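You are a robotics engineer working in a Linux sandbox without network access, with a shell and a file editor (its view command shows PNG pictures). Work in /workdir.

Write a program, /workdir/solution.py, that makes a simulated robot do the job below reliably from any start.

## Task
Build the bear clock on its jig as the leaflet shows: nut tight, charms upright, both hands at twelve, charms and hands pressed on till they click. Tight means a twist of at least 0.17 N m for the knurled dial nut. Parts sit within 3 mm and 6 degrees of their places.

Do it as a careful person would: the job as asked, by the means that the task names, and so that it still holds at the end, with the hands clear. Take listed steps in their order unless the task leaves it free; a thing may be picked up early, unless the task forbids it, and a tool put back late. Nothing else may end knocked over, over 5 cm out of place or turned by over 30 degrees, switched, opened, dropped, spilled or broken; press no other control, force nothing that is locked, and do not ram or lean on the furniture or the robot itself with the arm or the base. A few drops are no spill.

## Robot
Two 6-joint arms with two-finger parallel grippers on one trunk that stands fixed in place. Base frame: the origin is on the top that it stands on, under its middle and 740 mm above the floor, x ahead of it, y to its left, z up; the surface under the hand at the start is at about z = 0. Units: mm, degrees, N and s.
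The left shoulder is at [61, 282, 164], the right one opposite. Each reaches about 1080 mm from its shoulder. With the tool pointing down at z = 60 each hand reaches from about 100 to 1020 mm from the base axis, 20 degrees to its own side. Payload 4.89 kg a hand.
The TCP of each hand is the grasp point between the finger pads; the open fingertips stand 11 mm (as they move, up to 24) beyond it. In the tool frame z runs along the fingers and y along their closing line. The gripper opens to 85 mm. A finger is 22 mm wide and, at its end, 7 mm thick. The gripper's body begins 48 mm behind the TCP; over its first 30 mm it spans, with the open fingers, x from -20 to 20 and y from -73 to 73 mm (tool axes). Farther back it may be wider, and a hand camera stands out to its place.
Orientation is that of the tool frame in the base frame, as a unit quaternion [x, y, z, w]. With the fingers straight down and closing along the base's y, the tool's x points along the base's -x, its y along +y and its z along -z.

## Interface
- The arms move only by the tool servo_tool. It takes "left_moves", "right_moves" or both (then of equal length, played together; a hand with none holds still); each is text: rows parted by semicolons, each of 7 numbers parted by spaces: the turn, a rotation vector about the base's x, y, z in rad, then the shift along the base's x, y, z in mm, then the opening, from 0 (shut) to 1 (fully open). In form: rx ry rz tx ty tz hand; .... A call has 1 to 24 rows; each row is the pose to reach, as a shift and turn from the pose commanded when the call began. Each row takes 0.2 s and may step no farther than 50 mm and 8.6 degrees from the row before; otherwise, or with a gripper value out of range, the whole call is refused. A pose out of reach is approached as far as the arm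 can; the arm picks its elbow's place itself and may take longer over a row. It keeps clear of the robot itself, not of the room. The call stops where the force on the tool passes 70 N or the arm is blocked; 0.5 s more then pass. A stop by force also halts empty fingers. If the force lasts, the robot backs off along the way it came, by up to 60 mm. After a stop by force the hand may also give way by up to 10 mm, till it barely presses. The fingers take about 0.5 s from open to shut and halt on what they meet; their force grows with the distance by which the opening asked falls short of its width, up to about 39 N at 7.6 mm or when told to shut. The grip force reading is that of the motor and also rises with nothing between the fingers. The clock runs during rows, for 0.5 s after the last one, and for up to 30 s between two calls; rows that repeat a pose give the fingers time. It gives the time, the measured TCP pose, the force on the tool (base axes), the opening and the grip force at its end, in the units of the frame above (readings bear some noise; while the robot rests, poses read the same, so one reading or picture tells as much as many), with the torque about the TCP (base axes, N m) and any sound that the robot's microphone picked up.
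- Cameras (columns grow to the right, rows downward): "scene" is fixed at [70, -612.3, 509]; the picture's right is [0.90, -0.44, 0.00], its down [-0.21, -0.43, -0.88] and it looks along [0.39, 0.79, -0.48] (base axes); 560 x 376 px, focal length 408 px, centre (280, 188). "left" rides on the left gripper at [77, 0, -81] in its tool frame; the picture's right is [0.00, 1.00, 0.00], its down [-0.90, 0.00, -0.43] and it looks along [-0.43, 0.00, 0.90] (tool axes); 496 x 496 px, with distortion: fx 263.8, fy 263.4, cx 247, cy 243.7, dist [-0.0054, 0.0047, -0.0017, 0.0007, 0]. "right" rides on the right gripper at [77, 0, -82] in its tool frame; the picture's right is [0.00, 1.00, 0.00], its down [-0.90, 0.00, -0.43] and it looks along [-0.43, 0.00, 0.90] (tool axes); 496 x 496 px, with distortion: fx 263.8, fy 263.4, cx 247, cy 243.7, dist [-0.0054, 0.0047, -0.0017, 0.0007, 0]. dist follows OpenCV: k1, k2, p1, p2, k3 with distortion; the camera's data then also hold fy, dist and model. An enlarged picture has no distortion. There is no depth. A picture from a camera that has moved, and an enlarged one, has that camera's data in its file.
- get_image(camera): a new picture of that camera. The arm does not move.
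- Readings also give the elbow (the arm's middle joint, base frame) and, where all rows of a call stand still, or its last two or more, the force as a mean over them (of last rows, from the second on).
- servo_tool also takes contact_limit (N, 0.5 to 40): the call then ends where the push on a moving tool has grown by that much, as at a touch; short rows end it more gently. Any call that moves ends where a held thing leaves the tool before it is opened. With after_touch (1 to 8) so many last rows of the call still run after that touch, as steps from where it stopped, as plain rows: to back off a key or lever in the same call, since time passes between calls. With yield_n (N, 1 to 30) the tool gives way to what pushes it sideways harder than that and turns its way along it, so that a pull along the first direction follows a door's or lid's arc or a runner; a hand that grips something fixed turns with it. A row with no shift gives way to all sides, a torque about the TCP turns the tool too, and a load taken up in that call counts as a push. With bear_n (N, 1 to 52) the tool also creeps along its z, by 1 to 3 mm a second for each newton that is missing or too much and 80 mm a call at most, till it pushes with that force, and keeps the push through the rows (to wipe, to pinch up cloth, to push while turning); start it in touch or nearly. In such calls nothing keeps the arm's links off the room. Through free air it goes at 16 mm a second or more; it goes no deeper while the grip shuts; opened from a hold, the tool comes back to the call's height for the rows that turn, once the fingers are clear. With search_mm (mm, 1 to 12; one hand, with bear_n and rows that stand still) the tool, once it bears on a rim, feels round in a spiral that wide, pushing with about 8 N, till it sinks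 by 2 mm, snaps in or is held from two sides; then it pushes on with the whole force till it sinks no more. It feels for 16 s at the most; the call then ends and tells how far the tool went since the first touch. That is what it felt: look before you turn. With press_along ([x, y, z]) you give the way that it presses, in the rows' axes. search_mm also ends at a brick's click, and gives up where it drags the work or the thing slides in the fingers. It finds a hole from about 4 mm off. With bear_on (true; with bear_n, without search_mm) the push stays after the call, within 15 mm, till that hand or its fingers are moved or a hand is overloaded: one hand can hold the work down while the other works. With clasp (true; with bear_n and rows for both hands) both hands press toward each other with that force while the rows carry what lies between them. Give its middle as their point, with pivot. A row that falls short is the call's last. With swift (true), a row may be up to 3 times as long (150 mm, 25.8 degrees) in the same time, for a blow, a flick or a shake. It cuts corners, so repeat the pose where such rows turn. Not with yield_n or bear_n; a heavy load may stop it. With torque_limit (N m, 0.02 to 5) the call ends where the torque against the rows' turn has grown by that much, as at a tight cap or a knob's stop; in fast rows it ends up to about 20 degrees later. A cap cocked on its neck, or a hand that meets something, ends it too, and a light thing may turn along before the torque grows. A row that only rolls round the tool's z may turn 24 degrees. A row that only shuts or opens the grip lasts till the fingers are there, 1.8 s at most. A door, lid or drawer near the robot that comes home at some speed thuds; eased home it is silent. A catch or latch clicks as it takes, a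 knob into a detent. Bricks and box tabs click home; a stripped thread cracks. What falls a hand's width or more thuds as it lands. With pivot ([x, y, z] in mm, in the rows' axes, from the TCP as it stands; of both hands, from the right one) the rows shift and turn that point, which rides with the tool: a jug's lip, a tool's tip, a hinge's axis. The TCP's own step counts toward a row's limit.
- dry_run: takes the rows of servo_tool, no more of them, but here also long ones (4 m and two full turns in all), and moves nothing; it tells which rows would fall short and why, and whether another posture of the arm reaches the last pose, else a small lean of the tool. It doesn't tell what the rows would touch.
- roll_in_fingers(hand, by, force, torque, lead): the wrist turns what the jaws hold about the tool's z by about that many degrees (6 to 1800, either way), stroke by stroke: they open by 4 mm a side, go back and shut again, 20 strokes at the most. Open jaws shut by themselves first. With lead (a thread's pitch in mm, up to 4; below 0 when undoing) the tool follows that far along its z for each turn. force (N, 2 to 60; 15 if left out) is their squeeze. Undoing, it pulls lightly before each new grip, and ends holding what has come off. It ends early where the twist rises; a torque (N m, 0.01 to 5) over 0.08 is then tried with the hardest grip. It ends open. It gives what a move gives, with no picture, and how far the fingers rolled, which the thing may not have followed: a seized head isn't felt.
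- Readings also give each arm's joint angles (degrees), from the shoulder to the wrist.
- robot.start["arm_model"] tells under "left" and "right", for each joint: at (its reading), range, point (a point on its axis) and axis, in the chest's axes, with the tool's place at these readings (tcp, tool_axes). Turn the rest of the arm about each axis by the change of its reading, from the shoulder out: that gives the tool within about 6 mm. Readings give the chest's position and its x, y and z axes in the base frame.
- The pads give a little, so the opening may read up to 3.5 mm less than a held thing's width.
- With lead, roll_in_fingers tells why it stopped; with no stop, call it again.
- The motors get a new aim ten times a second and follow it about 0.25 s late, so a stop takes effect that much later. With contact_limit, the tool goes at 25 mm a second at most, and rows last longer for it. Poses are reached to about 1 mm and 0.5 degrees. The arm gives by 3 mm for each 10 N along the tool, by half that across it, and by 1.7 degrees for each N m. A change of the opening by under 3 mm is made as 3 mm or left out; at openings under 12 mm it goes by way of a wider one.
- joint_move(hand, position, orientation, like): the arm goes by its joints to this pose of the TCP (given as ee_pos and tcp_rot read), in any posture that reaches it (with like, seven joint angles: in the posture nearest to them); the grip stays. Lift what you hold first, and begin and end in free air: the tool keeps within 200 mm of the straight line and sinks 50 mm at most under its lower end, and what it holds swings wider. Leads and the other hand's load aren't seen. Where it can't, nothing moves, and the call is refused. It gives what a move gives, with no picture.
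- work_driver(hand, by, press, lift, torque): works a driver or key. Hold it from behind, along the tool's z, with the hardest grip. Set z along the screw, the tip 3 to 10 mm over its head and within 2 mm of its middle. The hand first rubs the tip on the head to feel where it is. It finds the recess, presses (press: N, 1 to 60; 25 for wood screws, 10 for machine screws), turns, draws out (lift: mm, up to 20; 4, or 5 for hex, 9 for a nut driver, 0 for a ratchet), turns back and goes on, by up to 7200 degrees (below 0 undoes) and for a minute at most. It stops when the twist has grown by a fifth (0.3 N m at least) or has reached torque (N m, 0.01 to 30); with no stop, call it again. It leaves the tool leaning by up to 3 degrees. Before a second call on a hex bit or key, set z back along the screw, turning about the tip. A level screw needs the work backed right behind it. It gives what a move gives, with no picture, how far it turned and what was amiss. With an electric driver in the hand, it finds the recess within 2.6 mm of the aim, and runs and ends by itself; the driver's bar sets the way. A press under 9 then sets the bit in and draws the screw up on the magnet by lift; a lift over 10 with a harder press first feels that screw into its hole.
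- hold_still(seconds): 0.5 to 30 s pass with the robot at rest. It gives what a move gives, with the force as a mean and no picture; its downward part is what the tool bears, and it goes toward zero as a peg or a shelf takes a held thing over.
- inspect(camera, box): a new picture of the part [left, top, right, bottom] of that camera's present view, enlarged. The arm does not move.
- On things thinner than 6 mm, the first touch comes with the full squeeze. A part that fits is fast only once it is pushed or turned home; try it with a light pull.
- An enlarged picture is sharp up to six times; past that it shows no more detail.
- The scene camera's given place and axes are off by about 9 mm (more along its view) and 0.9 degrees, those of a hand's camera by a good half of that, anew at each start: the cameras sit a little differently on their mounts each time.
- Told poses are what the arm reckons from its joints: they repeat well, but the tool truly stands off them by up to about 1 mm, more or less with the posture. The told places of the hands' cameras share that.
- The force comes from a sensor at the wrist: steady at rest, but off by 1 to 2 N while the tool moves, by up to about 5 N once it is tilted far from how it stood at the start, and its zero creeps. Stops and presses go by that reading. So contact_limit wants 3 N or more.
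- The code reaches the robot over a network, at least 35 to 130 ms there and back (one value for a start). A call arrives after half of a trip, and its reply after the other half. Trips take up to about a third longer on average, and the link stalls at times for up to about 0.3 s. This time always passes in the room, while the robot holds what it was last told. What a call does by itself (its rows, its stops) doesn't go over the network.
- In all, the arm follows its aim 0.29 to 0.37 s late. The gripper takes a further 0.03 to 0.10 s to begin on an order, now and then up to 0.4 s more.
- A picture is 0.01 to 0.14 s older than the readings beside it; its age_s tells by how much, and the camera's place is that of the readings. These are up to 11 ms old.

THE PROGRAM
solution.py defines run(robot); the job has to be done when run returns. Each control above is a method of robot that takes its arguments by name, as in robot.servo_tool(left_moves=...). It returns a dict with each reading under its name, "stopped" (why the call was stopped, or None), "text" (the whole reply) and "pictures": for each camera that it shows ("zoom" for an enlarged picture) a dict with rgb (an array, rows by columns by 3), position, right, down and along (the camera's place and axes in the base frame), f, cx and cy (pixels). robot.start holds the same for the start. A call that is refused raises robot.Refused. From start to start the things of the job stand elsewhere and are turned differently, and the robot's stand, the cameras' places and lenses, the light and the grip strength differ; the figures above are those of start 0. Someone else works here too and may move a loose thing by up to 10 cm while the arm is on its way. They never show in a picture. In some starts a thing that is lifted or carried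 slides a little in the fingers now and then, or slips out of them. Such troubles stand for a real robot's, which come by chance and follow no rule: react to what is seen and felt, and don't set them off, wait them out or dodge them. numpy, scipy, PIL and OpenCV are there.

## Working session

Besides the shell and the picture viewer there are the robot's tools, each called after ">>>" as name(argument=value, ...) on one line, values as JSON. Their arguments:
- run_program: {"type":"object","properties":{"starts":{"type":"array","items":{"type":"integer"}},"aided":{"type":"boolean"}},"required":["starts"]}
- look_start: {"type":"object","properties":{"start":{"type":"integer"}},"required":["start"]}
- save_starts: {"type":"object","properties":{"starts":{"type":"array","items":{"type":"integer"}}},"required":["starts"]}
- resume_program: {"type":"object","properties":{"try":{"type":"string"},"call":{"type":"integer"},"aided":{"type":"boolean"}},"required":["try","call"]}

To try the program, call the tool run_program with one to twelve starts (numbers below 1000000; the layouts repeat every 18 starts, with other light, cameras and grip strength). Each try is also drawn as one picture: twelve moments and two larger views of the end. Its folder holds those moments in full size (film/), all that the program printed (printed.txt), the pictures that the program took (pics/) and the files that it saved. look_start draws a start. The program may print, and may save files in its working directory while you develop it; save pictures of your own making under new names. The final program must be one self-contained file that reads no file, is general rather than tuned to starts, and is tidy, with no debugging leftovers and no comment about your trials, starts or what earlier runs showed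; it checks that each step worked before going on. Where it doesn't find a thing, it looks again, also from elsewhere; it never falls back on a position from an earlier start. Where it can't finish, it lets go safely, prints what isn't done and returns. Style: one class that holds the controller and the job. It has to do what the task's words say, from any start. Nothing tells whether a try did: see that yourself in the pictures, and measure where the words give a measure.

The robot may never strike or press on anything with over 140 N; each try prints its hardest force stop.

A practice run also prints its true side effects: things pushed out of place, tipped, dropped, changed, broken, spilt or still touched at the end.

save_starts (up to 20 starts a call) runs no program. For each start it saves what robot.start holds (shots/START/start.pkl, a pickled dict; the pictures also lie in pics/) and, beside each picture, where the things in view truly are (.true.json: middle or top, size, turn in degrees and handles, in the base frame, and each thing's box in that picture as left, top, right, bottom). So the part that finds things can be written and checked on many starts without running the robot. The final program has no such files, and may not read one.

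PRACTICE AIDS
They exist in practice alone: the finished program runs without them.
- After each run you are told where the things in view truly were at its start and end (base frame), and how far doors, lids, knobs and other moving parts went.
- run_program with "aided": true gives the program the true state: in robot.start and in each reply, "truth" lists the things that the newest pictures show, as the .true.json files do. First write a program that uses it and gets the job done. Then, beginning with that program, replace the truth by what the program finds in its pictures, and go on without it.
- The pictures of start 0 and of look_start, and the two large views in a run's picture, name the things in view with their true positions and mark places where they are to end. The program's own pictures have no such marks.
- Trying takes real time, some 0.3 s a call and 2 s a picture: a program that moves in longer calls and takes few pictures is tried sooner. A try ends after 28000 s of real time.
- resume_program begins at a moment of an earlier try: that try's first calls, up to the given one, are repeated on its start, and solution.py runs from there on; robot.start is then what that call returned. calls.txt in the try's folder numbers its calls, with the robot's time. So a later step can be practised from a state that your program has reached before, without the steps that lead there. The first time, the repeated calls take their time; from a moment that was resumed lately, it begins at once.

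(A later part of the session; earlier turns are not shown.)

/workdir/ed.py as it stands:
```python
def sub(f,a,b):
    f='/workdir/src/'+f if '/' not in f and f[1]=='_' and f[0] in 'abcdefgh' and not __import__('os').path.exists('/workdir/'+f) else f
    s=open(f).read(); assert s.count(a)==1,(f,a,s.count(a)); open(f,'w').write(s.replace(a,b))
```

```bash
cd /workdir && ls && wc -l solution.py tmp/before.py && diff tmp/before.py solution.py | head -700
```

```text
L.sh
__pycache__
build.py
c.py
core0.py
dev.py
e_data.py
e_dry.py
e_job.py
e_survey.py
ed.py
exp.py
job.sh
last.py
lg.sh
lib.py
m_dial.py
m_dial2.py
m_jig.py
m_jig2.py
m_mov.py
m_mov2.py
m_nest.py
m_parts.py
m_peg.py
m_rack.py
m_rack2.py
m_shape.py
m_shape2.py
pics
runs
sheet.py
shots
solution.py
src
st.sh
start0
t_block.py
t_cem.py
t_close.py
t_col.py
t_dbg.py
t_dial.py
t_dry.py
t_dry2.py
t_end.py
t_fit.py
t_flip.py
t_g75.py
t_gap.py
t_h.py
t_hang.py
t_hard.py
t_hard2.py
t_hard3.py
t_hard4.py
t_hard5.py
t_heard.py
t_held.py
t_hue.py
t_hue2.py
t_ins.py
t_j.py
t_j2.py
t_j3.py
t_j4.py
t_kin.py
t_lay.py
t_lay2.py
t_mos.py
t_mot.py
t_mov.py
t_peg.py
t_peg2.py
t_peg3.py
t_peg4.py
t_press.py
t_re.py
t_s1.py
t_s2.py
t_s3.py
t_self.py
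t_self2.py
t_sight.py
t_slip.py
t_stat.py
t_stat2.py
t_wrap.py
t_x.py
tmp
v.py
vis0.py
  2148 solution.py
  2071 tmp/before.py
  4219 total
196,197c196,199
< PEDESTALS = [column(shift(x, y), radius, 0, top) for x, y, _ in SHOULDER.values() for radius, top in ((77, 30), (66, 105))]
< MAST = [column(np.eye(4), 48, 0, 85), solid(shift(-10), 94, 40, 75, 125, 20), column(shift(-8, 0, 105) @ turn("y", -13), 28, 0, 750),
---
> PEDESTALS = [column(shift(x, y), radius, 0, top) for x, y, _ in SHOULDER.values()
>              for radius, top in ((77, 30), (66, 105))]
> MAST = [column(np.eye(4), 48, 0, 85), solid(shift(-10), 94, 40, 75, 125, 20),
>         column(shift(-8, 0, 105) @ turn("y", -13), 28, 0, 750),
237c239
<     here, before, after = (np.c_[np.interp(places + step, length, closed[:, 0]), np.interp(places + step, length, closed[:, 1])]
---
>     here, before, after = (np.column_stack([np.interp(places + step, length, values) for values in closed.T])
264c266,267
< RACK_EDGES = np.vstack([along(rectangle(112, 84), RACK_TOP, 56)] + [circle(r, RACK_TOP, 8, (x, y)) for x, y, r in RACK_HOLES])
---
> RACK_EDGES = np.vstack([along(rectangle(112, 84), RACK_TOP, 56)]
>                        + [circle(r, RACK_TOP, 8, (x, y)) for x, y, r in RACK_HOLES])
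272c275,276
<     + [circle(13.5, 0, 16, (side * 80.2, 91.5)) for side in (1, -1)] + [circle(5.9, 0, 10, (side * 34.4, 22)) for side in (1, -1)])
---
>     + [circle(13.5, 0, 16, (side * 80.2, 91.5)) for side in (1, -1)]
>     + [circle(5.9, 0, 10, (side * 34.4, 22)) for side in (1, -1)])
284,285c288,291
< DIAL_SPOTS = ([(DIAL_RIM[::2, :3] + step * np.cross(DIAL_RIM[::2, 3:], [0, 0, 1]), sign) for step, sign in ((-5, 1), (9, -1))]
<               + [(lifted(np.vstack([*(ring(radius, 10, ear * 1.05) for ear in EARS), (MUZZLE + [0, 43]) * scale - [0, 43]]), 0), sign)
---
> DIAL_SPOTS = ([(DIAL_RIM[::2, :3] + step * np.cross(DIAL_RIM[::2, 3:], [0, 0, 1]), sign)
>                for step, sign in ((-5, 1), (9, -1))]
>               + [(lifted(np.vstack([*(ring(radius, 10, ear * 1.05) for ear in EARS),
>                                     (MUZZLE + [0, 43]) * scale - [0, 43]]), 0), sign)
291,299c297,307
< STAR = np.vstack([np.array([[0.87, 15.26], [0, 16.14], [-0.87, 15.26], [-4.63, 7.71], [-5.9, 6.78]]) @ turn("z", -72 * point)[:2, :2]
<                   for point in range(5)])
< HEART = mirrored([[0, -12.62], [2.22, -11.76], [3.95, -10.14], [8.94, -5.19], [10.54, -3.48], [12.05, -1.67], [13.29, 0.35], [14.14, 2.55],
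<                   [14.51, 4.87], [14.37, 7.24], [13.17, 9.23], [11.5, 10.83], [9.59, 12.06], [7.26, 12.11], [5.04, 11.47], [3.19, 10.19],
<                   [1.83, 8.26], [0, 6.74]]) - [0, 0.45]
< BEAR = mirrored([[0, -13.2], [4.28, -13.42], [6.47, -13.28], [8.64, -12.72], [10.67, -11.83], [12.51, -10.63], [14.07, -9.07], [15.09, -7.16],
<                  [15.73, -5.1], [16.04, -2.97], [15.83, -0.9], [15.15, 1.14], [14.9, 3.3], [15.86, 5.2], [16.01, 7.3], [15.63, 9.35],
<                  [14.47, 11.03], [12.78, 11.84], [11.01, 12.11], [9.3, 11.53], [7.83, 10.09], [6.55, 8.22], [4.21, 8.38], [0, 8.92]]) + [0, 1.75]
< BEAR_FACE = np.vstack([along(ring(1, 48) * [4.84, 3.85] + [0, -4.22], 17.25, 28)] + [circle(1.67, 17.25, 12, (x, 9.32)) for x in (-11.54, 11.54)])
---
> STAR = np.vstack([np.array([[0.87, 15.26], [0, 16.14], [-0.87, 15.26], [-4.63, 7.71], [-5.9, 6.78]])
>                   @ turn("z", -72 * point)[:2, :2] for point in range(5)])
> HEART = mirrored([[0, -12.62], [2.22, -11.76], [3.95, -10.14], [8.94, -5.19], [10.54, -3.48], [12.05, -1.67],
>                   [13.29, 0.35], [14.14, 2.55], [14.51, 4.87], [14.37, 7.24], [13.17, 9.23], [11.5, 10.83],
>                   [9.59, 12.06], [7.26, 12.11], [5.04, 11.47], [3.19, 10.19], [1.83, 8.26], [0, 6.74]]) - [0, 0.45]
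> BEAR = mirrored([[0, -13.2], [4.28, -13.42], [6.47, -13.28], [8.64, -12.72], [10.67, -11.83], [12.51, -10.63],
>                  [14.07, -9.07], [15.09, -7.16], [15.73, -5.1], [16.04, -2.97], [15.83, -0.9], [15.15, 1.14],
>                  [14.9, 3.3], [15.86, 5.2], [16.01, 7.3], [15.63, 9.35], [14.47, 11.03], [12.78, 11.84], [11.01, 12.11],
>                  [9.3, 11.53], [7.83, 10.09], [6.55, 8.22], [4.21, 8.38], [0, 8.92]]) + [0, 1.75]
> BEAR_FACE = np.vstack([along(ring(1, 48) * [4.84, 3.85] + [0, -4.22], 17.25, 28)]
>                       + [circle(1.67, 17.25, 12, (x, 9.32)) for x in (-11.54, 11.54)])
323,324c331,332
<             grips.append(Record(pose=pose, approach=pose, width=np.ptp(depth), pitch=pitch, plain=aside == 0 and skew < 2,
<                                 cost=cost + (5 - bite + abs(aside)) / 2))
---
>             grips.append(Record(pose=pose, approach=pose, width=np.ptp(depth), pitch=pitch,
>                                 plain=aside == 0 and skew < 2, cost=cost + (5 - bite + abs(aside)) / 2))
350c358,359
< def part_model(layers, length, area, directions=dict.fromkeys(range(0, 360, 6), 0), peg=0.0, period=360, front=(), details=(), hub=False):
---
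> def part_model(layers, length, area, directions=dict.fromkeys(range(0, 360, 6), 0), peg=0.0,
>                period=360, front=(), details=(), hub=False):
363c372,373
<     return np.vstack([ring(radius, 12, corner, 180 + 90 * index)[:4] for index, corner in enumerate(rectangle(half - radius, half - radius))])
---
>     return np.vstack([ring(radius, 12, corner, 180 + 90 * index)[:4]
>                       for index, corner in enumerate(rectangle(half - radius, half - radius))])
372,373c382,383
<     "nut": part_model([(ring(12.35, 36), 0.6, 9.2)], (19, 36), (180, 800), dict.fromkeys(range(0, 360, 15), 0), period=1,
<                       front=np.vstack([circle(5.29, 10, 40), circle(11.5, 10, 60)])),
---
>     "nut": part_model([(ring(12.35, 36), 0.6, 9.2)], (19, 36), (180, 800), dict.fromkeys(range(0, 360, 15), 0),
>                       period=1, front=np.vstack([circle(5.29, 10, 40), circle(11.5, 10, 60)])),
389c399
< # A dial that swings in the grip: how steeply it hangs, and leans at last on the posts; the way of its ear up from lying.
---
> # A dial that swings in the grip: how steeply it hangs, and at last leans on the posts; its ear's way up from lying.
402c412,413
<                    pose=ear @ turn("y", pitch) @ shift(outward) @ turn("z", flip) @ DOWN @ shift(z=bite - fingertip(EAR_WIDTH)))
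---
>                    pose=ear @ turn("y", pitch) @ shift(outward) @ turn("z", flip) @ DOWN
>                    @ shift(z=bite - fingertip(EAR_WIDTH)))
422c433
<     """Tool poses that bring the gripped dial to above its seat. One that hangs is leant with its back on the far posts."""
---
>     """Tool poses that bring the gripped dial to above its seat. One that hangs is leant on the far posts."""
425c436,437
<         steps = [shift(*apply(turn("y", -angle), [215.5 - angle / 3.65, 0, 4.5]) - [217.4, 0, 5.6]) for angle in np.linspace(swing, LEANING, 14)]
---
>         steps = [shift(*apply(turn("y", -angle), [215.5 - angle / 3.65, 0, 4.5]) - [217.4, 0, 5.6])
>                  for angle in np.linspace(swing, LEANING, 14)]
431,432c443,445
<     walls = [solid(pose, 40, 40, 0, NEST_FLOOR - 0.5)] + [solid(pose @ shift(x, y), 11.5, 11.5, 0, 52) for x, y in rectangle(25, 25)]
<     return [solid(pose, 112, 112, 0, BOARD_TOP)] + walls + [column(pose @ shift(x, y), 7.5, 0, POST_TOP) for x, y in POSTS]
---
>     return ([solid(pose, 112, 112, 0, BOARD_TOP), solid(pose, 40, 40, 0, NEST_FLOOR - 0.5)]
>             + [solid(pose @ shift(x, y), 11.5, 11.5, 0, 52) for x, y in rectangle(25, 25)]
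>             + [column(pose @ shift(x, y), 7.5, 0, POST_TOP) for x, y in POSTS])
529c542,543
<     spheres += [np.c_[arm_at(name, joints)[1][0], LINKS[:, 5] + 3][:WRIST_ON] for name, joints in picture.joints.items()]
---
>     spheres += [np.c_[arm_at(name, joints)[1][0], LINKS[:, 5] + 3][:WRIST_ON]
>                 for name, joints in picture.joints.items()]
582c596,597
<         _, score, _, (across, down) = cv2.minMaxLoc(cv2.filter2D(mosaic, -1, template, borderType=cv2.BORDER_CONSTANT) * allowed)
---
>         scores = cv2.filter2D(mosaic, -1, template, borderType=cv2.BORDER_CONSTANT) * allowed
>         _, score, _, (across, down) = cv2.minMaxLoc(scores)
628c643,644
<     stiffness = np.r_[np.full(6, 1e3) if slack is None else slack, [10] * 3, [1] * 3, np.full(2 * len(pictures), 0.25)][free] ** -2.0
---
>     stiffness = np.r_[np.full(6, 1e3) if slack is None else slack, [10] * 3, [1] * 3,
>                       np.full(2 * len(pictures), 0.25)][free] ** -2.0
661c677,678
<             change[free] -= np.linalg.solve(weighted @ slopes + np.diag(stiffness), weighted @ miss + stiffness * change[free])
---
>             change[free] -= np.linalg.solve(weighted @ slopes + np.diag(stiffness),
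>                                             weighted @ miss + stiffness * change[free])
682c699,700
<     fields = [cv2.blur((2 * pale_wood(picture) - 1).astype(np.float32) * (1 - picture.robot), (5, 5)) for picture in pictures]
---
>     fields = [cv2.blur((2 * pale_wood(picture) - 1).astype(np.float32) * (1 - picture.robot), (5, 5))
>               for picture in pictures]
701c719,720
<         pose, agreement, _ = fit_pose(pictures, pose, printed(edges), [14, 9, 6, 4, 3, 2][loose:], FREE if loose else FLAT, calibrate)
---
>         pose, agreement, _ = fit_pose(pictures, pose, printed(edges), [14, 9, 6, 4, 3, 2][loose:],
>                                       FREE if loose else FLAT, calibrate)
757,759c776,781
<     normals = unit(project(picture, apply(pose, shape.edges[:, :3] + 0.1 * shape.edges[:, 3:])) - pixels)[:, ::-1] * [-1, 1]
<     behind, ahead = sample(silhouette(picture, shape.layers, pose), pixels[:, None] + np.array([[-1.6], [1.6]]) * normals[:, None]).T / 255
<     return np.c_[shape.edges[:, :3], shape.edges[:, 3:] * np.sign(behind - ahead)[:, None]][np.abs(behind - ahead) > 0.6]
---
>     tangents = unit(project(picture, apply(pose, shape.edges[:, :3] + 0.1 * shape.edges[:, 3:])) - pixels)
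>     normals = tangents[:, ::-1] * [-1, 1]
>     behind, ahead = sample(silhouette(picture, shape.layers, pose),
>                            pixels[:, None] + np.array([[-1.6], [1.6]]) * normals[:, None]).T / 255
>     contrast = behind - ahead
>     return np.c_[shape.edges[:, :3], shape.edges[:, 3:] * np.sign(contrast)[:, None]][np.abs(contrast) > 0.6]
790c812,813
<         shown = np.concatenate([picture.fields[kind][silhouette(picture, model.layers, now @ back) > 0] for picture in pictures])
---
>         shown = np.concatenate([picture.fields[kind][silhouette(picture, model.layers, now @ back) > 0]
>                                 for picture in pictures])
806c829,830
<             points, pixels, normals, found = find_edges(picture, picture.smooth, edges, pose, picture.camera, max(2.0, 0.9 * scale))
---
>             points, pixels, normals, found = find_edges(picture, picture.smooth, edges, pose,
>                                                         picture.camera, max(2.0, 0.9 * scale))
815,816c839,842
<     return Rotation.from_euler("ZXZ", [(bearing, lean, yaw - bearing) for lean, count in leans[:6 if period == 1 else None]
<                                        for bearing in np.arange(count) * 360 / count for yaw in range(0, period, 12)], degrees=True).as_matrix()
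---
>     return Rotation.from_euler("ZXZ", [(bearing, lean, yaw - bearing)
>                                        for lean, count in leans[:6 if period == 1 else None]
>                                        for bearing in np.arange(count) * 360 / count for yaw in range(0, period, 12)],
>                                degrees=True).as_matrix()
828c854,855
<         reaches.append(((eye + lines * ((near - eye) @ sight) / (lines @ sight)[:, None] - near) @ directions[-1].T).max(0))
---
>         offsets = eye + lines * ((near - eye) @ sight) / (lines @ sight)[:, None] - near
>         reaches.append((offsets @ directions[-1].T).max(0))
831c858,859
<     missing = np.concatenate(reaches) - (model.corners - model.middle).dot(np.einsum("nij,ki->njk", turns, directions)).max(0)
---
>     extents = (model.corners - model.middle).dot(np.einsum("nij,ki->njk", turns, directions)).max(0)
>     missing = np.concatenate(reaches) - extents
913c941,942
<         gaps = [(distance_to(body, centres[:, WRIST_ON:]) - radii[WRIST_ON:]).min(1) - PEDESTAL_MARGIN for body in PEDESTALS]
---
>         gaps = [(distance_to(body, centres[:, WRIST_ON:]) - radii[WRIST_ON:]).min(1) - PEDESTAL_MARGIN
>                 for body in PEDESTALS]
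917c946,947
<             near = distance_to(body, centres[:, len(LINKS) - 1]) < (np.inf if body.half[2] > 20 or len(self.load[hand]) > 30 else 260)
---
>             within = np.inf if body.half[2] > 20 or len(self.load[hand]) > 30 else 260
>             near = distance_to(body, centres[:, len(LINKS) - 1]) < within
922c952,953
<         pairs = np.linalg.norm(centres[:, inner, None] - centres[:, None, outer], axis=3) - radii[inner, None] - radii[outer]
---
>         pairs = (np.linalg.norm(centres[:, inner, None] - centres[:, None, outer], axis=3)
>                  - radii[inner, None] - radii[outer])
973c1004,1005
<         rows = [[*rotation_between(now, pose), *(pose - now)[:3, 3], self.opening[hand] / FULL_OPENING] for pose in poses]
---
>         rows = [[*rotation_between(now, pose), *(pose - now)[:3, 3], self.opening[hand] / FULL_OPENING]
>                 for pose in poses]
1041c1073,1074
<         goals = [shift(z=distance) @ now, now @ shift(z=-distance), shift(z=distance / 2) @ now, now @ shift(z=-distance / 2)]
---
>         goals = [shift(z=distance) @ now, now @ shift(z=-distance),
>                  shift(z=distance / 2) @ now, now @ shift(z=-distance / 2)]
1058,1059c1091,1092
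<                          centre=np.array([shown["cx"], shown["cy"]]) - 0.5, tool=self.tool(hand), opening=self.width(hand),
<                          joints={name: self.joints(name) for name in SIDE}, fields={})
---
>                          centre=np.array([shown["cx"], shown["cy"]]) - 0.5, tool=self.tool(hand),
>                          opening=self.width(hand), joints={name: self.joints(name) for name in SIDE}, fields={})
1094c1127,1128
<             links = np.vstack([arm_at(hand, joints[index])[1][0, :WRIST_ON], arm_at(OTHER[hand], PARKED)[1][0, :WRIST_ON]])
< truncated lines 299-325 >
...nd else 10 * (kind not in POINTERS)) for name, offset in self.mounted]
---
>         taken = [((self.dial @ offset)[:3, 3], 19 if name == kind else 10 * (kind not in POINTERS))
>                  for name, offset in self.mounted]
1215,1216c1254,1257
<         if (support in ("leaflet", "mast", "walls") or place[0] < -30 or any(np.linalg.norm((place - spot)[:2]) < radius for spot, radius in taken)
<                 or any(distance_to(body, place) < 0 for body in PEDESTALS + self.room["unexplored"][::3] * ("leaflet" in self.room))):
---
>         off_bench = PEDESTALS + self.room["unexplored"][::3] * ("leaflet" in self.room)
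>         if (support in ("leaflet", "mast", "walls") or place[0] < -30
>                 or any(np.linalg.norm((place - spot)[:2]) < radius for spot, radius in taken)
>                 or any(distance_to(body, place) < 0 for body in off_bench)):
1255c1296,1297
<         at_hole = any(np.linalg.norm(holes[:, :2] - (inverse(board) @ pose)[:2, 3], axis=1).min() < 5 for board, holes in boards)
---
>         at_hole = any(np.linalg.norm(holes[:, :2] - (inverse(board) @ pose)[:2, 3], axis=1).min() < 5
>                       for board, holes in boards)
1326c1368
<         """Finds a loose part of the kind, searching the bench again when the hints run out. One on the clock comes first."""
---
>         """Finds a loose part of the kind, first any on the clock. Searches the bench again when the hints run out."""
1363c1405,1406
<                 + [column(shift(*place), 17, -10, 9) for place in others if 60 < np.linalg.norm(place - part.pose[:3, 3]) < 200])
---
>                 + [column(shift(*place), 17, -10, 9) for place in others
>                    if 60 < np.linalg.norm(place - part.pose[:3, 3]) < 200])
1381c1424,1425
<                 points = points[sample(membership(picture, "other") * ~own * (1 - picture.robot), project(picture, points)) > 0.6]
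---
>                 other = membership(picture, "other") * ~own * (1 - picture.robot)
>                 points = points[sample(other, project(picture, points)) > 0.6]
1385c1429
<         """What it costs to take a part with the tool in each pose: for leaning, for neighbours and for earlier failures."""
---
>         """What it costs to take a part with the tool in each pose: for leaning, neighbours and failed grips."""
1389c1433,1434
<             costs[index] += min(40, ((np.abs(x) < 13) & (np.abs(y) < (width + PLAY) / 2 + 9) & (z < fingertip(width) + 1)).sum()) / 4
---
>             in_the_way = (np.abs(x) < 13) & (np.abs(y) < (width + PLAY) / 2 + 9) & (z < fingertip(width) + 1)
>             costs[index] += min(40, in_the_way.sum()) / 4
1391c1436,1437
<             costs += 3 * (np.linalg.norm(tools[:, :3, 3] - failed[:3, 3], axis=1) < 25) * (np.abs(tools[:, :3, 1] @ failed[:3, 1]) > 0.95)
---
>             near = np.linalg.norm(tools[:, :3, 3] - failed[:3, 3], axis=1) < 25
>             costs += 3 * near * (np.abs(tools[:, :3, 1] @ failed[:3, 1]) > 0.95)
1399c1445,1446
<             yield from self.clear_grips(part, seat, [askew(grip, side * roll) for grip in grips if grip.plain for side in (1, -1)])
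---
>             rolled = [askew(grip, side * roll) for grip in grips if grip.plain for side in (1, -1)]
>             yield from self.clear_grips(part, seat, rolled)
1409c1456,1457
<             usable[group] = np.minimum(*(self.gripper_gaps(tools[group], width + extra, bodies) for extra in (0, PLAY))) > 0.9
---
>             usable[group] = np.minimum(*(self.gripper_gaps(tools[group], width + extra, bodies)
>                                          for extra in (0, PLAY))) > 0.9
1414c1462,1463
<                 cramped[group] = 10 * ramp(self.gripper_gaps(seat @ local[group], width + 6, self.room["mounted"]), 4.5, 0)
---
>                 gaps = self.gripper_gaps(seat @ local[group], width + 6, self.room["mounted"])
>                 cramped[group] = 10 * ramp(gaps, 4.5, 0)
1421,1423c1470,1475
<             seating = fetching + cramped + self.awkwardness(hand, seat[:3, 3]) + np.abs(at_seat - at_part) / 300 + np.abs(pitches) / 10
<             choices += [(fetching[index] + 7.5, index, hand, False) for index in np.flatnonzero(usable & np.isfinite(fetching))]
<             choices += [(seating[index] - part.relayed * 20, index, hand, True) for index in np.flatnonzero(usable & direct & np.isfinite(seating))]
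---
>             seating = (fetching + cramped + self.awkwardness(hand, seat[:3, 3]) + np.abs(at_seat - at_part) / 300
>                        + np.abs(pitches) / 10)
>             choices += [(fetching[index] + 7.5, index, hand, False)
>                         for index in np.flatnonzero(usable & np.isfinite(fetching))]
>             choices += [(seating[index] - part.relayed * 20, index, hand, True)
>                         for index in np.flatnonzero(usable & direct & np.isfinite(seating))]
1427c1479,1480
<             if self.reachable(hand, way, width + PLAY, bodies) and (not straight or self.can_seat(hand, part.kind, seat @ local[index], width, 0.7)):
---
>             if (self.reachable(hand, way, width + PLAY, bodies)
>                     and (not straight or self.can_seat(hand, part.kind, seat @ local[index], width, 0.7))):
1437c1490,1491
<                 if self.travel(hand, standoff, ["movement"] * (part.kind == "movement")) and self.attainable(hand, [part.pose @ grip.approach]):
---
>                 if (self.travel(hand, standoff, ["movement"] * (part.kind == "movement"))
>                         and self.attainable(hand, [part.pose @ grip.approach])):
1486c1540,1541
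<         self.follow(hand, [shift(z=rise) @ pose @ grip.approach @ shift(z=-back) for rise, back in ((4, 0), (12, 0), (12, 18), (12, STANDOFF))])
---
>         self.follow(hand, [shift(z=rise) @ pose @ grip.approach @ shift(z=-back)
>                            for rise, back in ((4, 0), (12, 0), (12, 18), (12, STANDOFF))])
1491c1546,1549
<         """Picks a part up: returns the hand, the grip and whether it suits the seat. If that fails, looks again and returns three times None."""
---
>         """Picks a part up. Returns the hand, the grip and whether it suits the seat.
> 
>         If that fails, it looks again and returns three times None.
>         """
1504c1562,1563
<         below, above = (np.min([distance_to(body, tracks + [0, 0, rise]) for body in bodies[1:] + PEDESTALS], 0) for rise in (0, 62))
---
>         below, above = (np.min([distance_to(body, tracks + [0, 0, rise]) for body in bodies[1:] + PEDESTALS], 0)
>                         for rise in (0, 62))
1547c1606,1607
<         for x, z, pitch, yaw in product((0, -4, 4), (0, 4), (0, -15, 15), (0, -8, 8, -15, 15) if kind in POINTERS else [0]):
---
>         yaws = (0, -8, 8, -15, 15) if kind in POINTERS else [0]
>         for x, z, pitch, yaw in product((0, -4, 4), (0, 4), (0, -15, 15), yaws):
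1558c1618,1619
<         spots = np.array([(x, self.jig[1, 3] - SIDE[self.main] * y, 0) for x in range(180, 601, 20) for y in range(-60, 501, 20)], float)
---
>         spots = np.array([(x, self.jig[1, 3] - SIDE[self.main] * y, 0)
>                           for x in range(180, 601, 20) for y in range(-60, 501, 20)], float)
1560c1621,1622
<         room = np.min([distance_to(body, spots + [0, 0, 5]) for body in self.obstacles(("table", "clutter")) + PEDESTALS], 0)
---
>         bodies = self.obstacles(("table", "clutter")) + PEDESTALS
>         room = np.min([distance_to(body, spots + [0, 0, 5]) for body in bodies], 0)
1569c1631,1632
<         merit = np.minimum(room, 70) + 300 * bare - np.linalg.norm(spots - seat[:3, 3], axis=1) / 20 + self.random.uniform(0, 10, len(spots))
---
>         merit = (np.minimum(room, 70) + 300 * bare - np.linalg.norm(spots - seat[:3, 3], axis=1) / 20
>                  + self.random.uniform(0, 10, len(spots)))
1579c1642,1643
<         for short, spot, yaw in product((0, 20, 40, 50, 60, 80, 90, 100, 110, 120), spots, self.random.permutation(12) * 30):
---
>         yaws = self.random.permutation(12) * 30
>         for short, spot, yaw in product((0, 20, 40, 50, 60, 80, 90, 100, 110, 120), spots, yaws):
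1587c1651,1652
<             if drop < 1.5 + min(short, 60) / 5 and self.reachable(hand, way, opening, bodies, 0.5) and self.travel(hand, way[0]):
---
>             if (drop < 1.5 + min(short, 60) / 5 and self.reachable(hand, way, opening, bodies, 0.5)
>                     and self.travel(hand, way[0])):
1620,1621c1685,1687
<         base, agreement, _ = fit_pose([picture], seat @ inverse(offset), printed(JIG_EDGES if kind == "movement" else DIAL_EDGES),
<                                       [5, 4, 3, 2, 1.5, 1, 0.7], slack=[3, 3, 1, 0.1, 0.1, 3])
---
>         edges = printed(JIG_EDGES if kind == "movement" else DIAL_EDGES)
>         base, agreement, _ = fit_pose([picture], seat @ inverse(offset), edges, [5, 4, 3, 2, 1.5, 1, 0.7],
>                                       slack=[3, 3, 1, 0.1, 0.1, 3])
1642,1643c1708,1709
<         fits = tilt_of(seated @ DOWN) < (5 if kind == "nut" else 25) and self.can_seat(hand, kind, seated, self.width(hand), -1.5)
<         return measured, seated if fits else None
---
>         upright = tilt_of(seated @ DOWN) < (5 if kind == "nut" else 25)
>         return measured, seated if upright and self.can_seat(hand, kind, seated, self.width(hand), -1.5) else None
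1646c1712
<         """Fetches a part to above its seat. Returns the hand, how the part is held and the tool's pose with it seated."""
---
>         """Fetches a part to above its seat. Returns the hand, how it is held and the tool's pose with it seated."""
1654c1720,1721
<             held, seated = self.hold_over(hand, kind, offset, inverse(grip.pose)) if straight else (inverse(grip.pose), None)
---
>             held = inverse(grip.pose)
>             held, seated = self.hold_over(hand, kind, offset, held) if straight else (held, None)
1672c1739
<         """Pushes down, at most by a depth past a pose, till the force is felt. Returns by how much the tool is short."""
---
>         """Pushes down, at most by a depth past a pose, till the force is felt. Returns how far the tool is short."""
1678c1745
<         """Lowers the held part into its seat; with feel, it feels round for the way in. Returns by how much it is short.
---
>         """Lowers the held part into its seat; with feel, it feels round for the way in. Returns how far it is short.
1701c1768
<         """Brings a part into its seat and lets go. Returns the hand and how it held the part, None if it did not go in."""
---
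>         """Seats a part and lets go. Returns the hand and how it held the part, None if that did not go in."""
1718c1785
<         """From above a seat: its pose and that of the part in it, None if none is seen. A charm that leans counts as proud."""
---
>         """From above a seat: its pose and that of the part in it, or None. A charm that leans counts as proud."""
1727c1794,1795
<         if best[0] is None and kind in CHARMS and membership(picture, kind)[silhouette(picture, model.layers, seat) > 0].mean() > 0.4:
---
>         if (best[0] is None and kind in CHARMS
>                 and membership(picture, kind)[silhouette(picture, model.layers, seat) > 0].mean() > 0.4):
1753c1821,1822
<         touching = planar(*apply(seat, [0, 0, KINDS[kind].layers[0][2] + 0.5 + fingertip(0)]), yaw_of(above @ DOWN)) @ DOWN
---
>         height = KINDS[kind].layers[0][2] + 0.5 + fingertip(0)
>         touching = planar(*apply(seat, [0, 0, height]), yaw_of(above @ DOWN)) @ DOWN
1809c1878,1879
<         hand = min(self.calibrated, key=lambda hand: self.awkwardness(hand, self.dial[:3, 3]) + 3 * (hand != self.active))
---
>         hand = min(self.calibrated,
>                    key=lambda hand: self.awkwardness(hand, self.dial[:3, 3]) + 3 * (hand != self.active))
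1839c1909,1910
<         way = [shift(*upright[:3, :3] @ (step * [1 - grip.drag, 1, 1])) @ pose @ inverse(ear) @ tool for pose, step in zip(way, RAISING)]
---
>         way = [shift(*upright[:3, :3] @ (step * [1 - grip.drag, 1, 1])) @ pose @ inverse(ear) @ tool
>                for pose, step in zip(way, RAISING)]
1852c1923,1924
<         seats, hands = [seat @ turn("z", yaw) for yaw in (0, 90, -90, 180)], sorted(self.calibrated, key=lambda hand: hand != self.main)
---
>         seats = [seat @ turn("z", yaw) for yaw in (0, 90, -90, 180)]
>         hands = sorted(self.calibrated, key=lambda hand: hand != self.main)
1855c1927,1928
<             up, down, hanging = self.lifting_way(grip, tool), laying_way(grip, goal), apply(swung(grip, HANGING), DIAL_POINTS)
---
>             up, down = self.lifting_way(grip, tool), laying_way(grip, goal)
>             hanging = apply(swung(grip, HANGING), DIAL_POINTS)
1864c1937
<         """From the stand-off, checks that the dial is still there and lifts it. Returns the way it took, if it is held."""
---
>         """From the stand-off, checks that the dial is still there and lifts it. Returns its way up, if it is held."""
1866c1939,1940
<         pose, agreement, _ = fit_pose([picture], self.dial, printed(DIAL_EDGES), [4, 3, 2, 1], slack=[3, 3, 1, 0.3, 0.3, 3])
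---
>         pose, agreement, _ = fit_pose([picture], self.dial, printed(DIAL_EDGES), [4, 3, 2, 1],
>                                       slack=[3, 3, 1, 0.3, 0.3, 3])
1881,1882c1955,1956
<         fits = [fit_pose([picture], tool @ turn("y", droop) @ turn("z", yaw) @ held, printed(DIAL_EDGES), [6, 4, 3, 2, 1, 0.7])
<                 for droop in range(-18, 19, 2) for yaw in (0, -4, 4)]
---
>         fits = [fit_pose([picture], tool @ turn("y", droop) @ turn("z", yaw) @ held, printed(DIAL_EDGES),
>                          [6, 4, 3, 2, 1, 0.7]) for droop in range(-18, 19, 2) for yaw in (0, -4, 4)]
1910c1984,1985
<             if not self.holding(hand) or apart(self.tool(hand), tool_at(heights[0]))[0] > (45 if heights[0] == top else 12):
---
>             astray = apart(self.tool(hand), tool_at(heights[0]))[0] > (45 if heights[0] == top else 12)
>             if astray or not self.holding(hand):
1955c2030,2031
<                 if self.travel(hand, self.dial @ grip.pose @ shift(z=-STANDOFF)) and self.attainable(hand, [self.dial @ grip.pose]):
---
>                 tool = self.dial @ grip.pose
>                 if self.travel(hand, tool @ shift(z=-STANDOFF)) and self.attainable(hand, [tool]):
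1995c2071,2072
<             reply = self.command("roll_in_fingers", hand=hand, by=-360 if tight else 720, force=15, torque=NUT_TORQUE, lead=1 - 2 * tight)
---
>             reply = self.command("roll_in_fingers", hand=hand, by=-360 if tight else 720,
>                                  force=15, torque=NUT_TORQUE, lead=1 - 2 * tight)
2015c2092
<         """While a click is owing, as after a finger has popped a neighbour, goes over the charms again, the nearest first."""
---
>         """While a click is owing, as when a finger has popped a neighbour, goes over the charms, the nearest first."""
```

```bash
cd /workdir && cat > tmp/chk.py <<'EOF'
import ast, collections, numpy as np
def funcs(path):
    t=ast.parse(open(path).read()); out={}
    def walk(n,p):
        for c in ast.iter_child_nodes(n):
            if isinstance(c,(ast.FunctionDef,ast.ClassDef)):
                if isinstance(c,ast.FunctionDef): out[p+c.name]=c
                walk(c,p+c.name+'.')
            else: walk(c,p)
    walk(t,''); return t,out
ta,A=funcs('tmp/before.py'); tb,B=funcs('solution.py')
print(set(A)^set(B))
glob={n.name for n in tb.body if isinstance(n,(ast.FunctionDef,ast.ClassDef))}|{t.id for n in tb.body if isinstance(n,ast.Assign) for x in n.targets for t in ast.walk(x) if isinstance(t,ast.Name)}
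def stores(f): return collections.Counter(n.id for n in ast.walk(f) if isinstance(n,ast.Name) and isinstance(n.ctx,ast.Store))
def names(f): return {n.id for n in ast.walk(f) if isinstance(n,ast.Name)}|{a.arg for a in ast.walk(f) if isinstance(a,ast.arg)}
for k in A:
    if k in B:
        new=stores(B[k])-stores(A[k])
        for n in new:
            print(k,n,'CLASH' if n in names(A[k]) else '', 'GLOBAL' if n in glob else '')
ga={};gb={}
exec(open('tmp/before.py').read(),ga); exec(open('solution.py').read(),gb)
def same(a,b):
    if isinstance(a,np.ndarray): return a.shape==b.shape and np.allclose(a,b,equal_nan=True)
    if isinstance(a,(list,tuple)): return len(a)==len(b) and all(same(x,y) for x,y in zip(a,b))
    if isinstance(a,dict): return a.keys()==b.keys() and all(same(a[k],b[k]) for k in a)
    if type(a).__name__ in('SimpleNamespace','Record'): return same(vars(a),vars(b))
    if callable(a) or type(a).__name__=='module': return True
    try: return bool(a==b)
    except Exception as e: return str(e)
for k in ga:
    if k!='__builtins__' and same(ga[k],gb.get(k)) is not True: print('DIFF',k,same(ga[k],gb.get(k)))
print('done')
EOF
python3 tmp/chk.py; diff tmp/before.py solution.py | sed -n 296,330p; python3 -m pyflakes solution.py 2>&1 | head
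```

```text
set()
along values  
match_plan scores  
contour_edges tangents  
contour_edges contrast  
guess_poses extents  
guess_poses offsets CLASH 
ClockBuilder.clearance within  
ClockBuilder.find_jig found CLASH 
ClockBuilder.landing off_bench  
ClockBuilder.crowd other  
ClockBuilder.grip_costs in_the_way  
ClockBuilder.grip_costs near  
ClockBuilder.grip_choices rolled  
ClockBuilder.clear_grips gaps  
ClockBuilder.measure_held yaws  
ClockBuilder.free_spots bodies  
ClockBuilder.set_down yaws  
ClockBuilder.sight_seat edges  
ClockBuilder.hold_over upright  
ClockBuilder.bring held CLASH 
ClockBuilder.press_on height  
ClockBuilder.lower_dial astray  
ClockBuilder.mount_dial tool  
done
>                         for index in np.flatnonzero(usable & np.isfinite(fetching))]
>             choices += [(seating[index] - part.relayed * 20, index, hand, True)
>                         for index in np.flatnonzero(usable & direct & np.isfinite(seating))]
1427c1479,1480
<             if self.reachable(hand, way, width + PLAY, bodies) and (not straight or self.can_seat(hand, part.kind, seat @ local[index], width, 0.7)):
---
>             if (self.reachable(hand, way, width + PLAY, bodies)
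>                     and (not straight or self.can_seat(hand, part.kind, seat @ local[index], width, 0.7))):
1437c1490,1491
<                 if self.travel(hand, standoff, ["movement"] * (part.kind == "movement")) and self.attainable(hand, [part.pose @ grip.approach]):
---
>                 if (self.travel(hand, standoff, ["movement"] * (part.kind == "movement"))
>                         and self.attainable(hand, [part.pose @ grip.approach])):
1486c1540,1541
<         self.follow(hand, [shift(z=rise) @ pose @ grip.approach @ shift(z=-back) for rise, back in ((4, 0), (12, 0), (12, 18), (12, STANDOFF))])
---
>         self.follow(hand, [shift(z=rise) @ pose @ grip.approach @ shift(z=-back)
>                            for rise, back in ((4, 0), (12, 0), (12, 18), (12, STANDOFF))])
1491c1546,1549
<         """Picks a part up: returns the hand, the grip and whether it suits the seat. If that fails, looks again and returns three times None."""
---
>         """Picks a part up. Returns the hand, the grip and whether it suits the seat.
> 
>         If that fails, it looks again and returns three times None.
>         """
1504c1562,1563
<         below, above = (np.min([distance_to(body, tracks + [0, 0, rise]) for body in bodies[1:] + PEDESTALS], 0) for rise in (0, 62))
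---
>         below, above = (np.min([distance_to(body, tracks + [0, 0, rise]) for body in bodies[1:] + PEDESTALS], 0)
>                         for rise in (0, 62))
1547c1606,1607
<         for x, z, pitch, yaw in product((0, -4, 4), (0, 4), (0, -15, 15), (0, -8, 8, -15, 15) if kind in POINTERS else [0]):
---
>         yaws = (0, -8, 8, -15, 15) if kind in POINTERS else [0]
>         for x, z, pitch, yaw in product((0, -4, 4), (0, 4), (0, -15, 15), yaws):
python3.13: No module named pyflakes
```

```bash
cd /workdir && python3 - <<'EOF'
import ast
src=open('solution.py').read(); t=ast.parse(src)
for n in ast.walk(t):
    if isinstance(n,ast.FunctionDef) and n.name in('guess_poses','find_jig','bring','along'):
        print(ast.get_source_segment(src,n)); print('-----')
src=open('tmp/before.py').read(); t=ast.parse(src)
for n in ast.walk(t):
    if isinstance(n,ast.FunctionDef) and n.name in('find_jig',):
        print(ast.get_source_segment(src,n)); print('-----')
EOF
```

```text
def along(outline, height, count):
    """Evenly spaced points of a closed outline with its direction there: rows of six numbers."""
    closed = np.vstack([outline, outline[:1]])
    length = np.r_[0, np.cumsum(np.linalg.norm(np.diff(closed, axis=0), axis=1))]
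    places = (np.arange(count) + 0.5) * length[-1] / count
    here, before, after = (np.column_stack([np.interp(places + step, length, values) for values in closed.T])
                           for step in (0, -0.2, 0.2))
    return np.c_[lifted(here, height), lifted(unit(after - before), 0)]
-----
def guess_poses(views, kind, near):
    """Poses of a part with how badly its hull then misses the patches (mm); views are (picture, outline)."""
    directions, reaches = [], []
    for picture, outline in views:
        eye = picture.camera[:3, 3]
        sight = unit(near - eye)
        across = unit(np.cross(sight, picture.camera[:3, 0]))
        lines = rays(picture, outline)
        directions.append(ring(1, 24) @ [across, np.cross(sight, across)])
        offsets = eye + lines * ((near - eye) @ sight) / (lines @ sight)[:, None] - near
        reaches.append((offsets @ directions[-1].T).max(0))
    directions, model = np.vstack(directions), KINDS[kind]
    turns = attitudes(model.period)
    extents = (model.corners - model.middle).dot(np.einsum("nij,ki->njk", turns, directions)).max(0)
    missing = np.concatenate(reaches) - extents
    offsets = missing @ np.linalg.pinv(directions, 0.05).T
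    poses = np.tile(np.eye(4), (len(turns), 1, 1))
    poses[:, :3, :3], poses[:, :3, 3] = turns, near + offsets - turns @ model.middle
    return poses, np.abs(missing - offsets @ directions.T).mean(1)
-----
def find_jig(self):
        """Looks along the bench till the jig is seen; the arm on its side becomes the main one."""
        pictures = []
        middle = self.tool("left")[1, 3] - 140
        for slant, across in product((10, 28), (0, -300, 300, -600, -900)):
            hand = "left" if middle + across > -100 else "right"
            pictures += self.look_round(hand, [330, middle + across, 0], 520, 760, [slant])
            found = [search(group, board_wood, JIG_PLAN, JIG_EDGES, BOARD_TOP, range(0, 90, 3), calibrate=True)
                     for group in (pictures[-1:], pictures)[:len(pictures)]]
            merit, pose = max(found, key=lambda one: one[0], default=(0, None))
            if merit > 1.1 and hand != ("left" if pose[1, 3] > 0 else "right"):
                hand = OTHER[hand]
                pictures += self.look_round(hand, pose[:3, 3], 520, 760, [slant])
            if merit > 1.1:
                self.room["jig"] = jig_solids(pose)
                pose, close = self.calibrate(hand, pose, JIG_EDGES)
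                if pose is not None:
                    self.jig = best_quarter(close, pose, FULL_WALL_EDGES)
                    self.main, self.room["jig"] = hand, jig_solids(self.jig)
                    return
        raise RuntimeError("the jig is nowhere to be seen")
-----
def bring(self, kind, offset):
        """Fetches a part to above its seat. Returns the hand, how it is held and the tool's pose with it seated."""
        for _ in range(12):
            seat = self.seat_of(kind, offset)
            hand, grip, straight = self.take(self.locate(kind), seat)
            if hand is None:
                continue
            if kind == "movement":
                self.room["movement"] = []
            held = inverse(grip.pose)
            held, seated = self.hold_over(hand, kind, offset, held) if straight else (held, None)
            if seated is not None:
                return hand, held, seated
            self.put_aside(hand, kind, held, seat)
        raise RuntimeError("the %s cannot be brought to its place" % kind)
-----
def find_jig(self):
        """Looks along the bench till the jig is seen; the arm on its side becomes the main one."""
        pictures = []
        middle = self.tool("left")[1, 3] - 140
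        for slant, across in product((10, 28), (0, -300, 300, -600, -900)):
            hand = "left" if middle + across > -100 else "right"
            pictures += self.look_round(hand, [330, middle + across, 0], 520, 760, [slant])
            merit, pose = max((search(group, board_wood, JIG_PLAN, JIG_EDGES, BOARD_TOP, range(0, 90, 3), calibrate=True)
                               for group in (pictures[-1:], pictures)[:len(pictures)]), key=lambda found: found[0], default=(0, None))
            if merit > 1.1 and hand != ("left" if pose[1, 3] > 0 else "right"):
                hand = OTHER[hand]
                pictures += self.look_round(hand, pose[:3, 3], 520, 760, [slant])
            if merit > 1.1:
                self.room["jig"] = jig_solids(pose)
                pose, close = self.calibrate(hand, pose, JIG_EDGES)
                if pose is not None:
                    self.jig = best_quarter(close, pose, FULL_WALL_EDGES)
                    self.main, self.room["jig"] = hand, jig_solids(self.jig)
                    return
        raise RuntimeError("the jig is nowhere to be seen")
-----
```

```bash
cd /workdir && python3 - <<'EOF'
from ed import sub
sub('/workdir/src/c_vision.py','''        offsets = eye + lines * ((near - eye) @ sight) / (lines @ sight)[:, None] - near
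        reaches.append((offsets @ directions[-1].T).max(0))''','''        patch = eye + lines * ((near - eye) @ sight) / (lines @ sight)[:, None] - near
        reaches.append((patch @ directions[-1].T).max(0))''')
EOF
python3 build.py final && python3 tmp/chk.py | tail -3 && wc -l solution.py && cp -r src tmp/src_060 && cp solution.py tmp/final_060.py
```

```text
2148 lines
ClockBuilder.lower_dial astray  
ClockBuilder.mount_dial tool  
done
2148 solution.py
```

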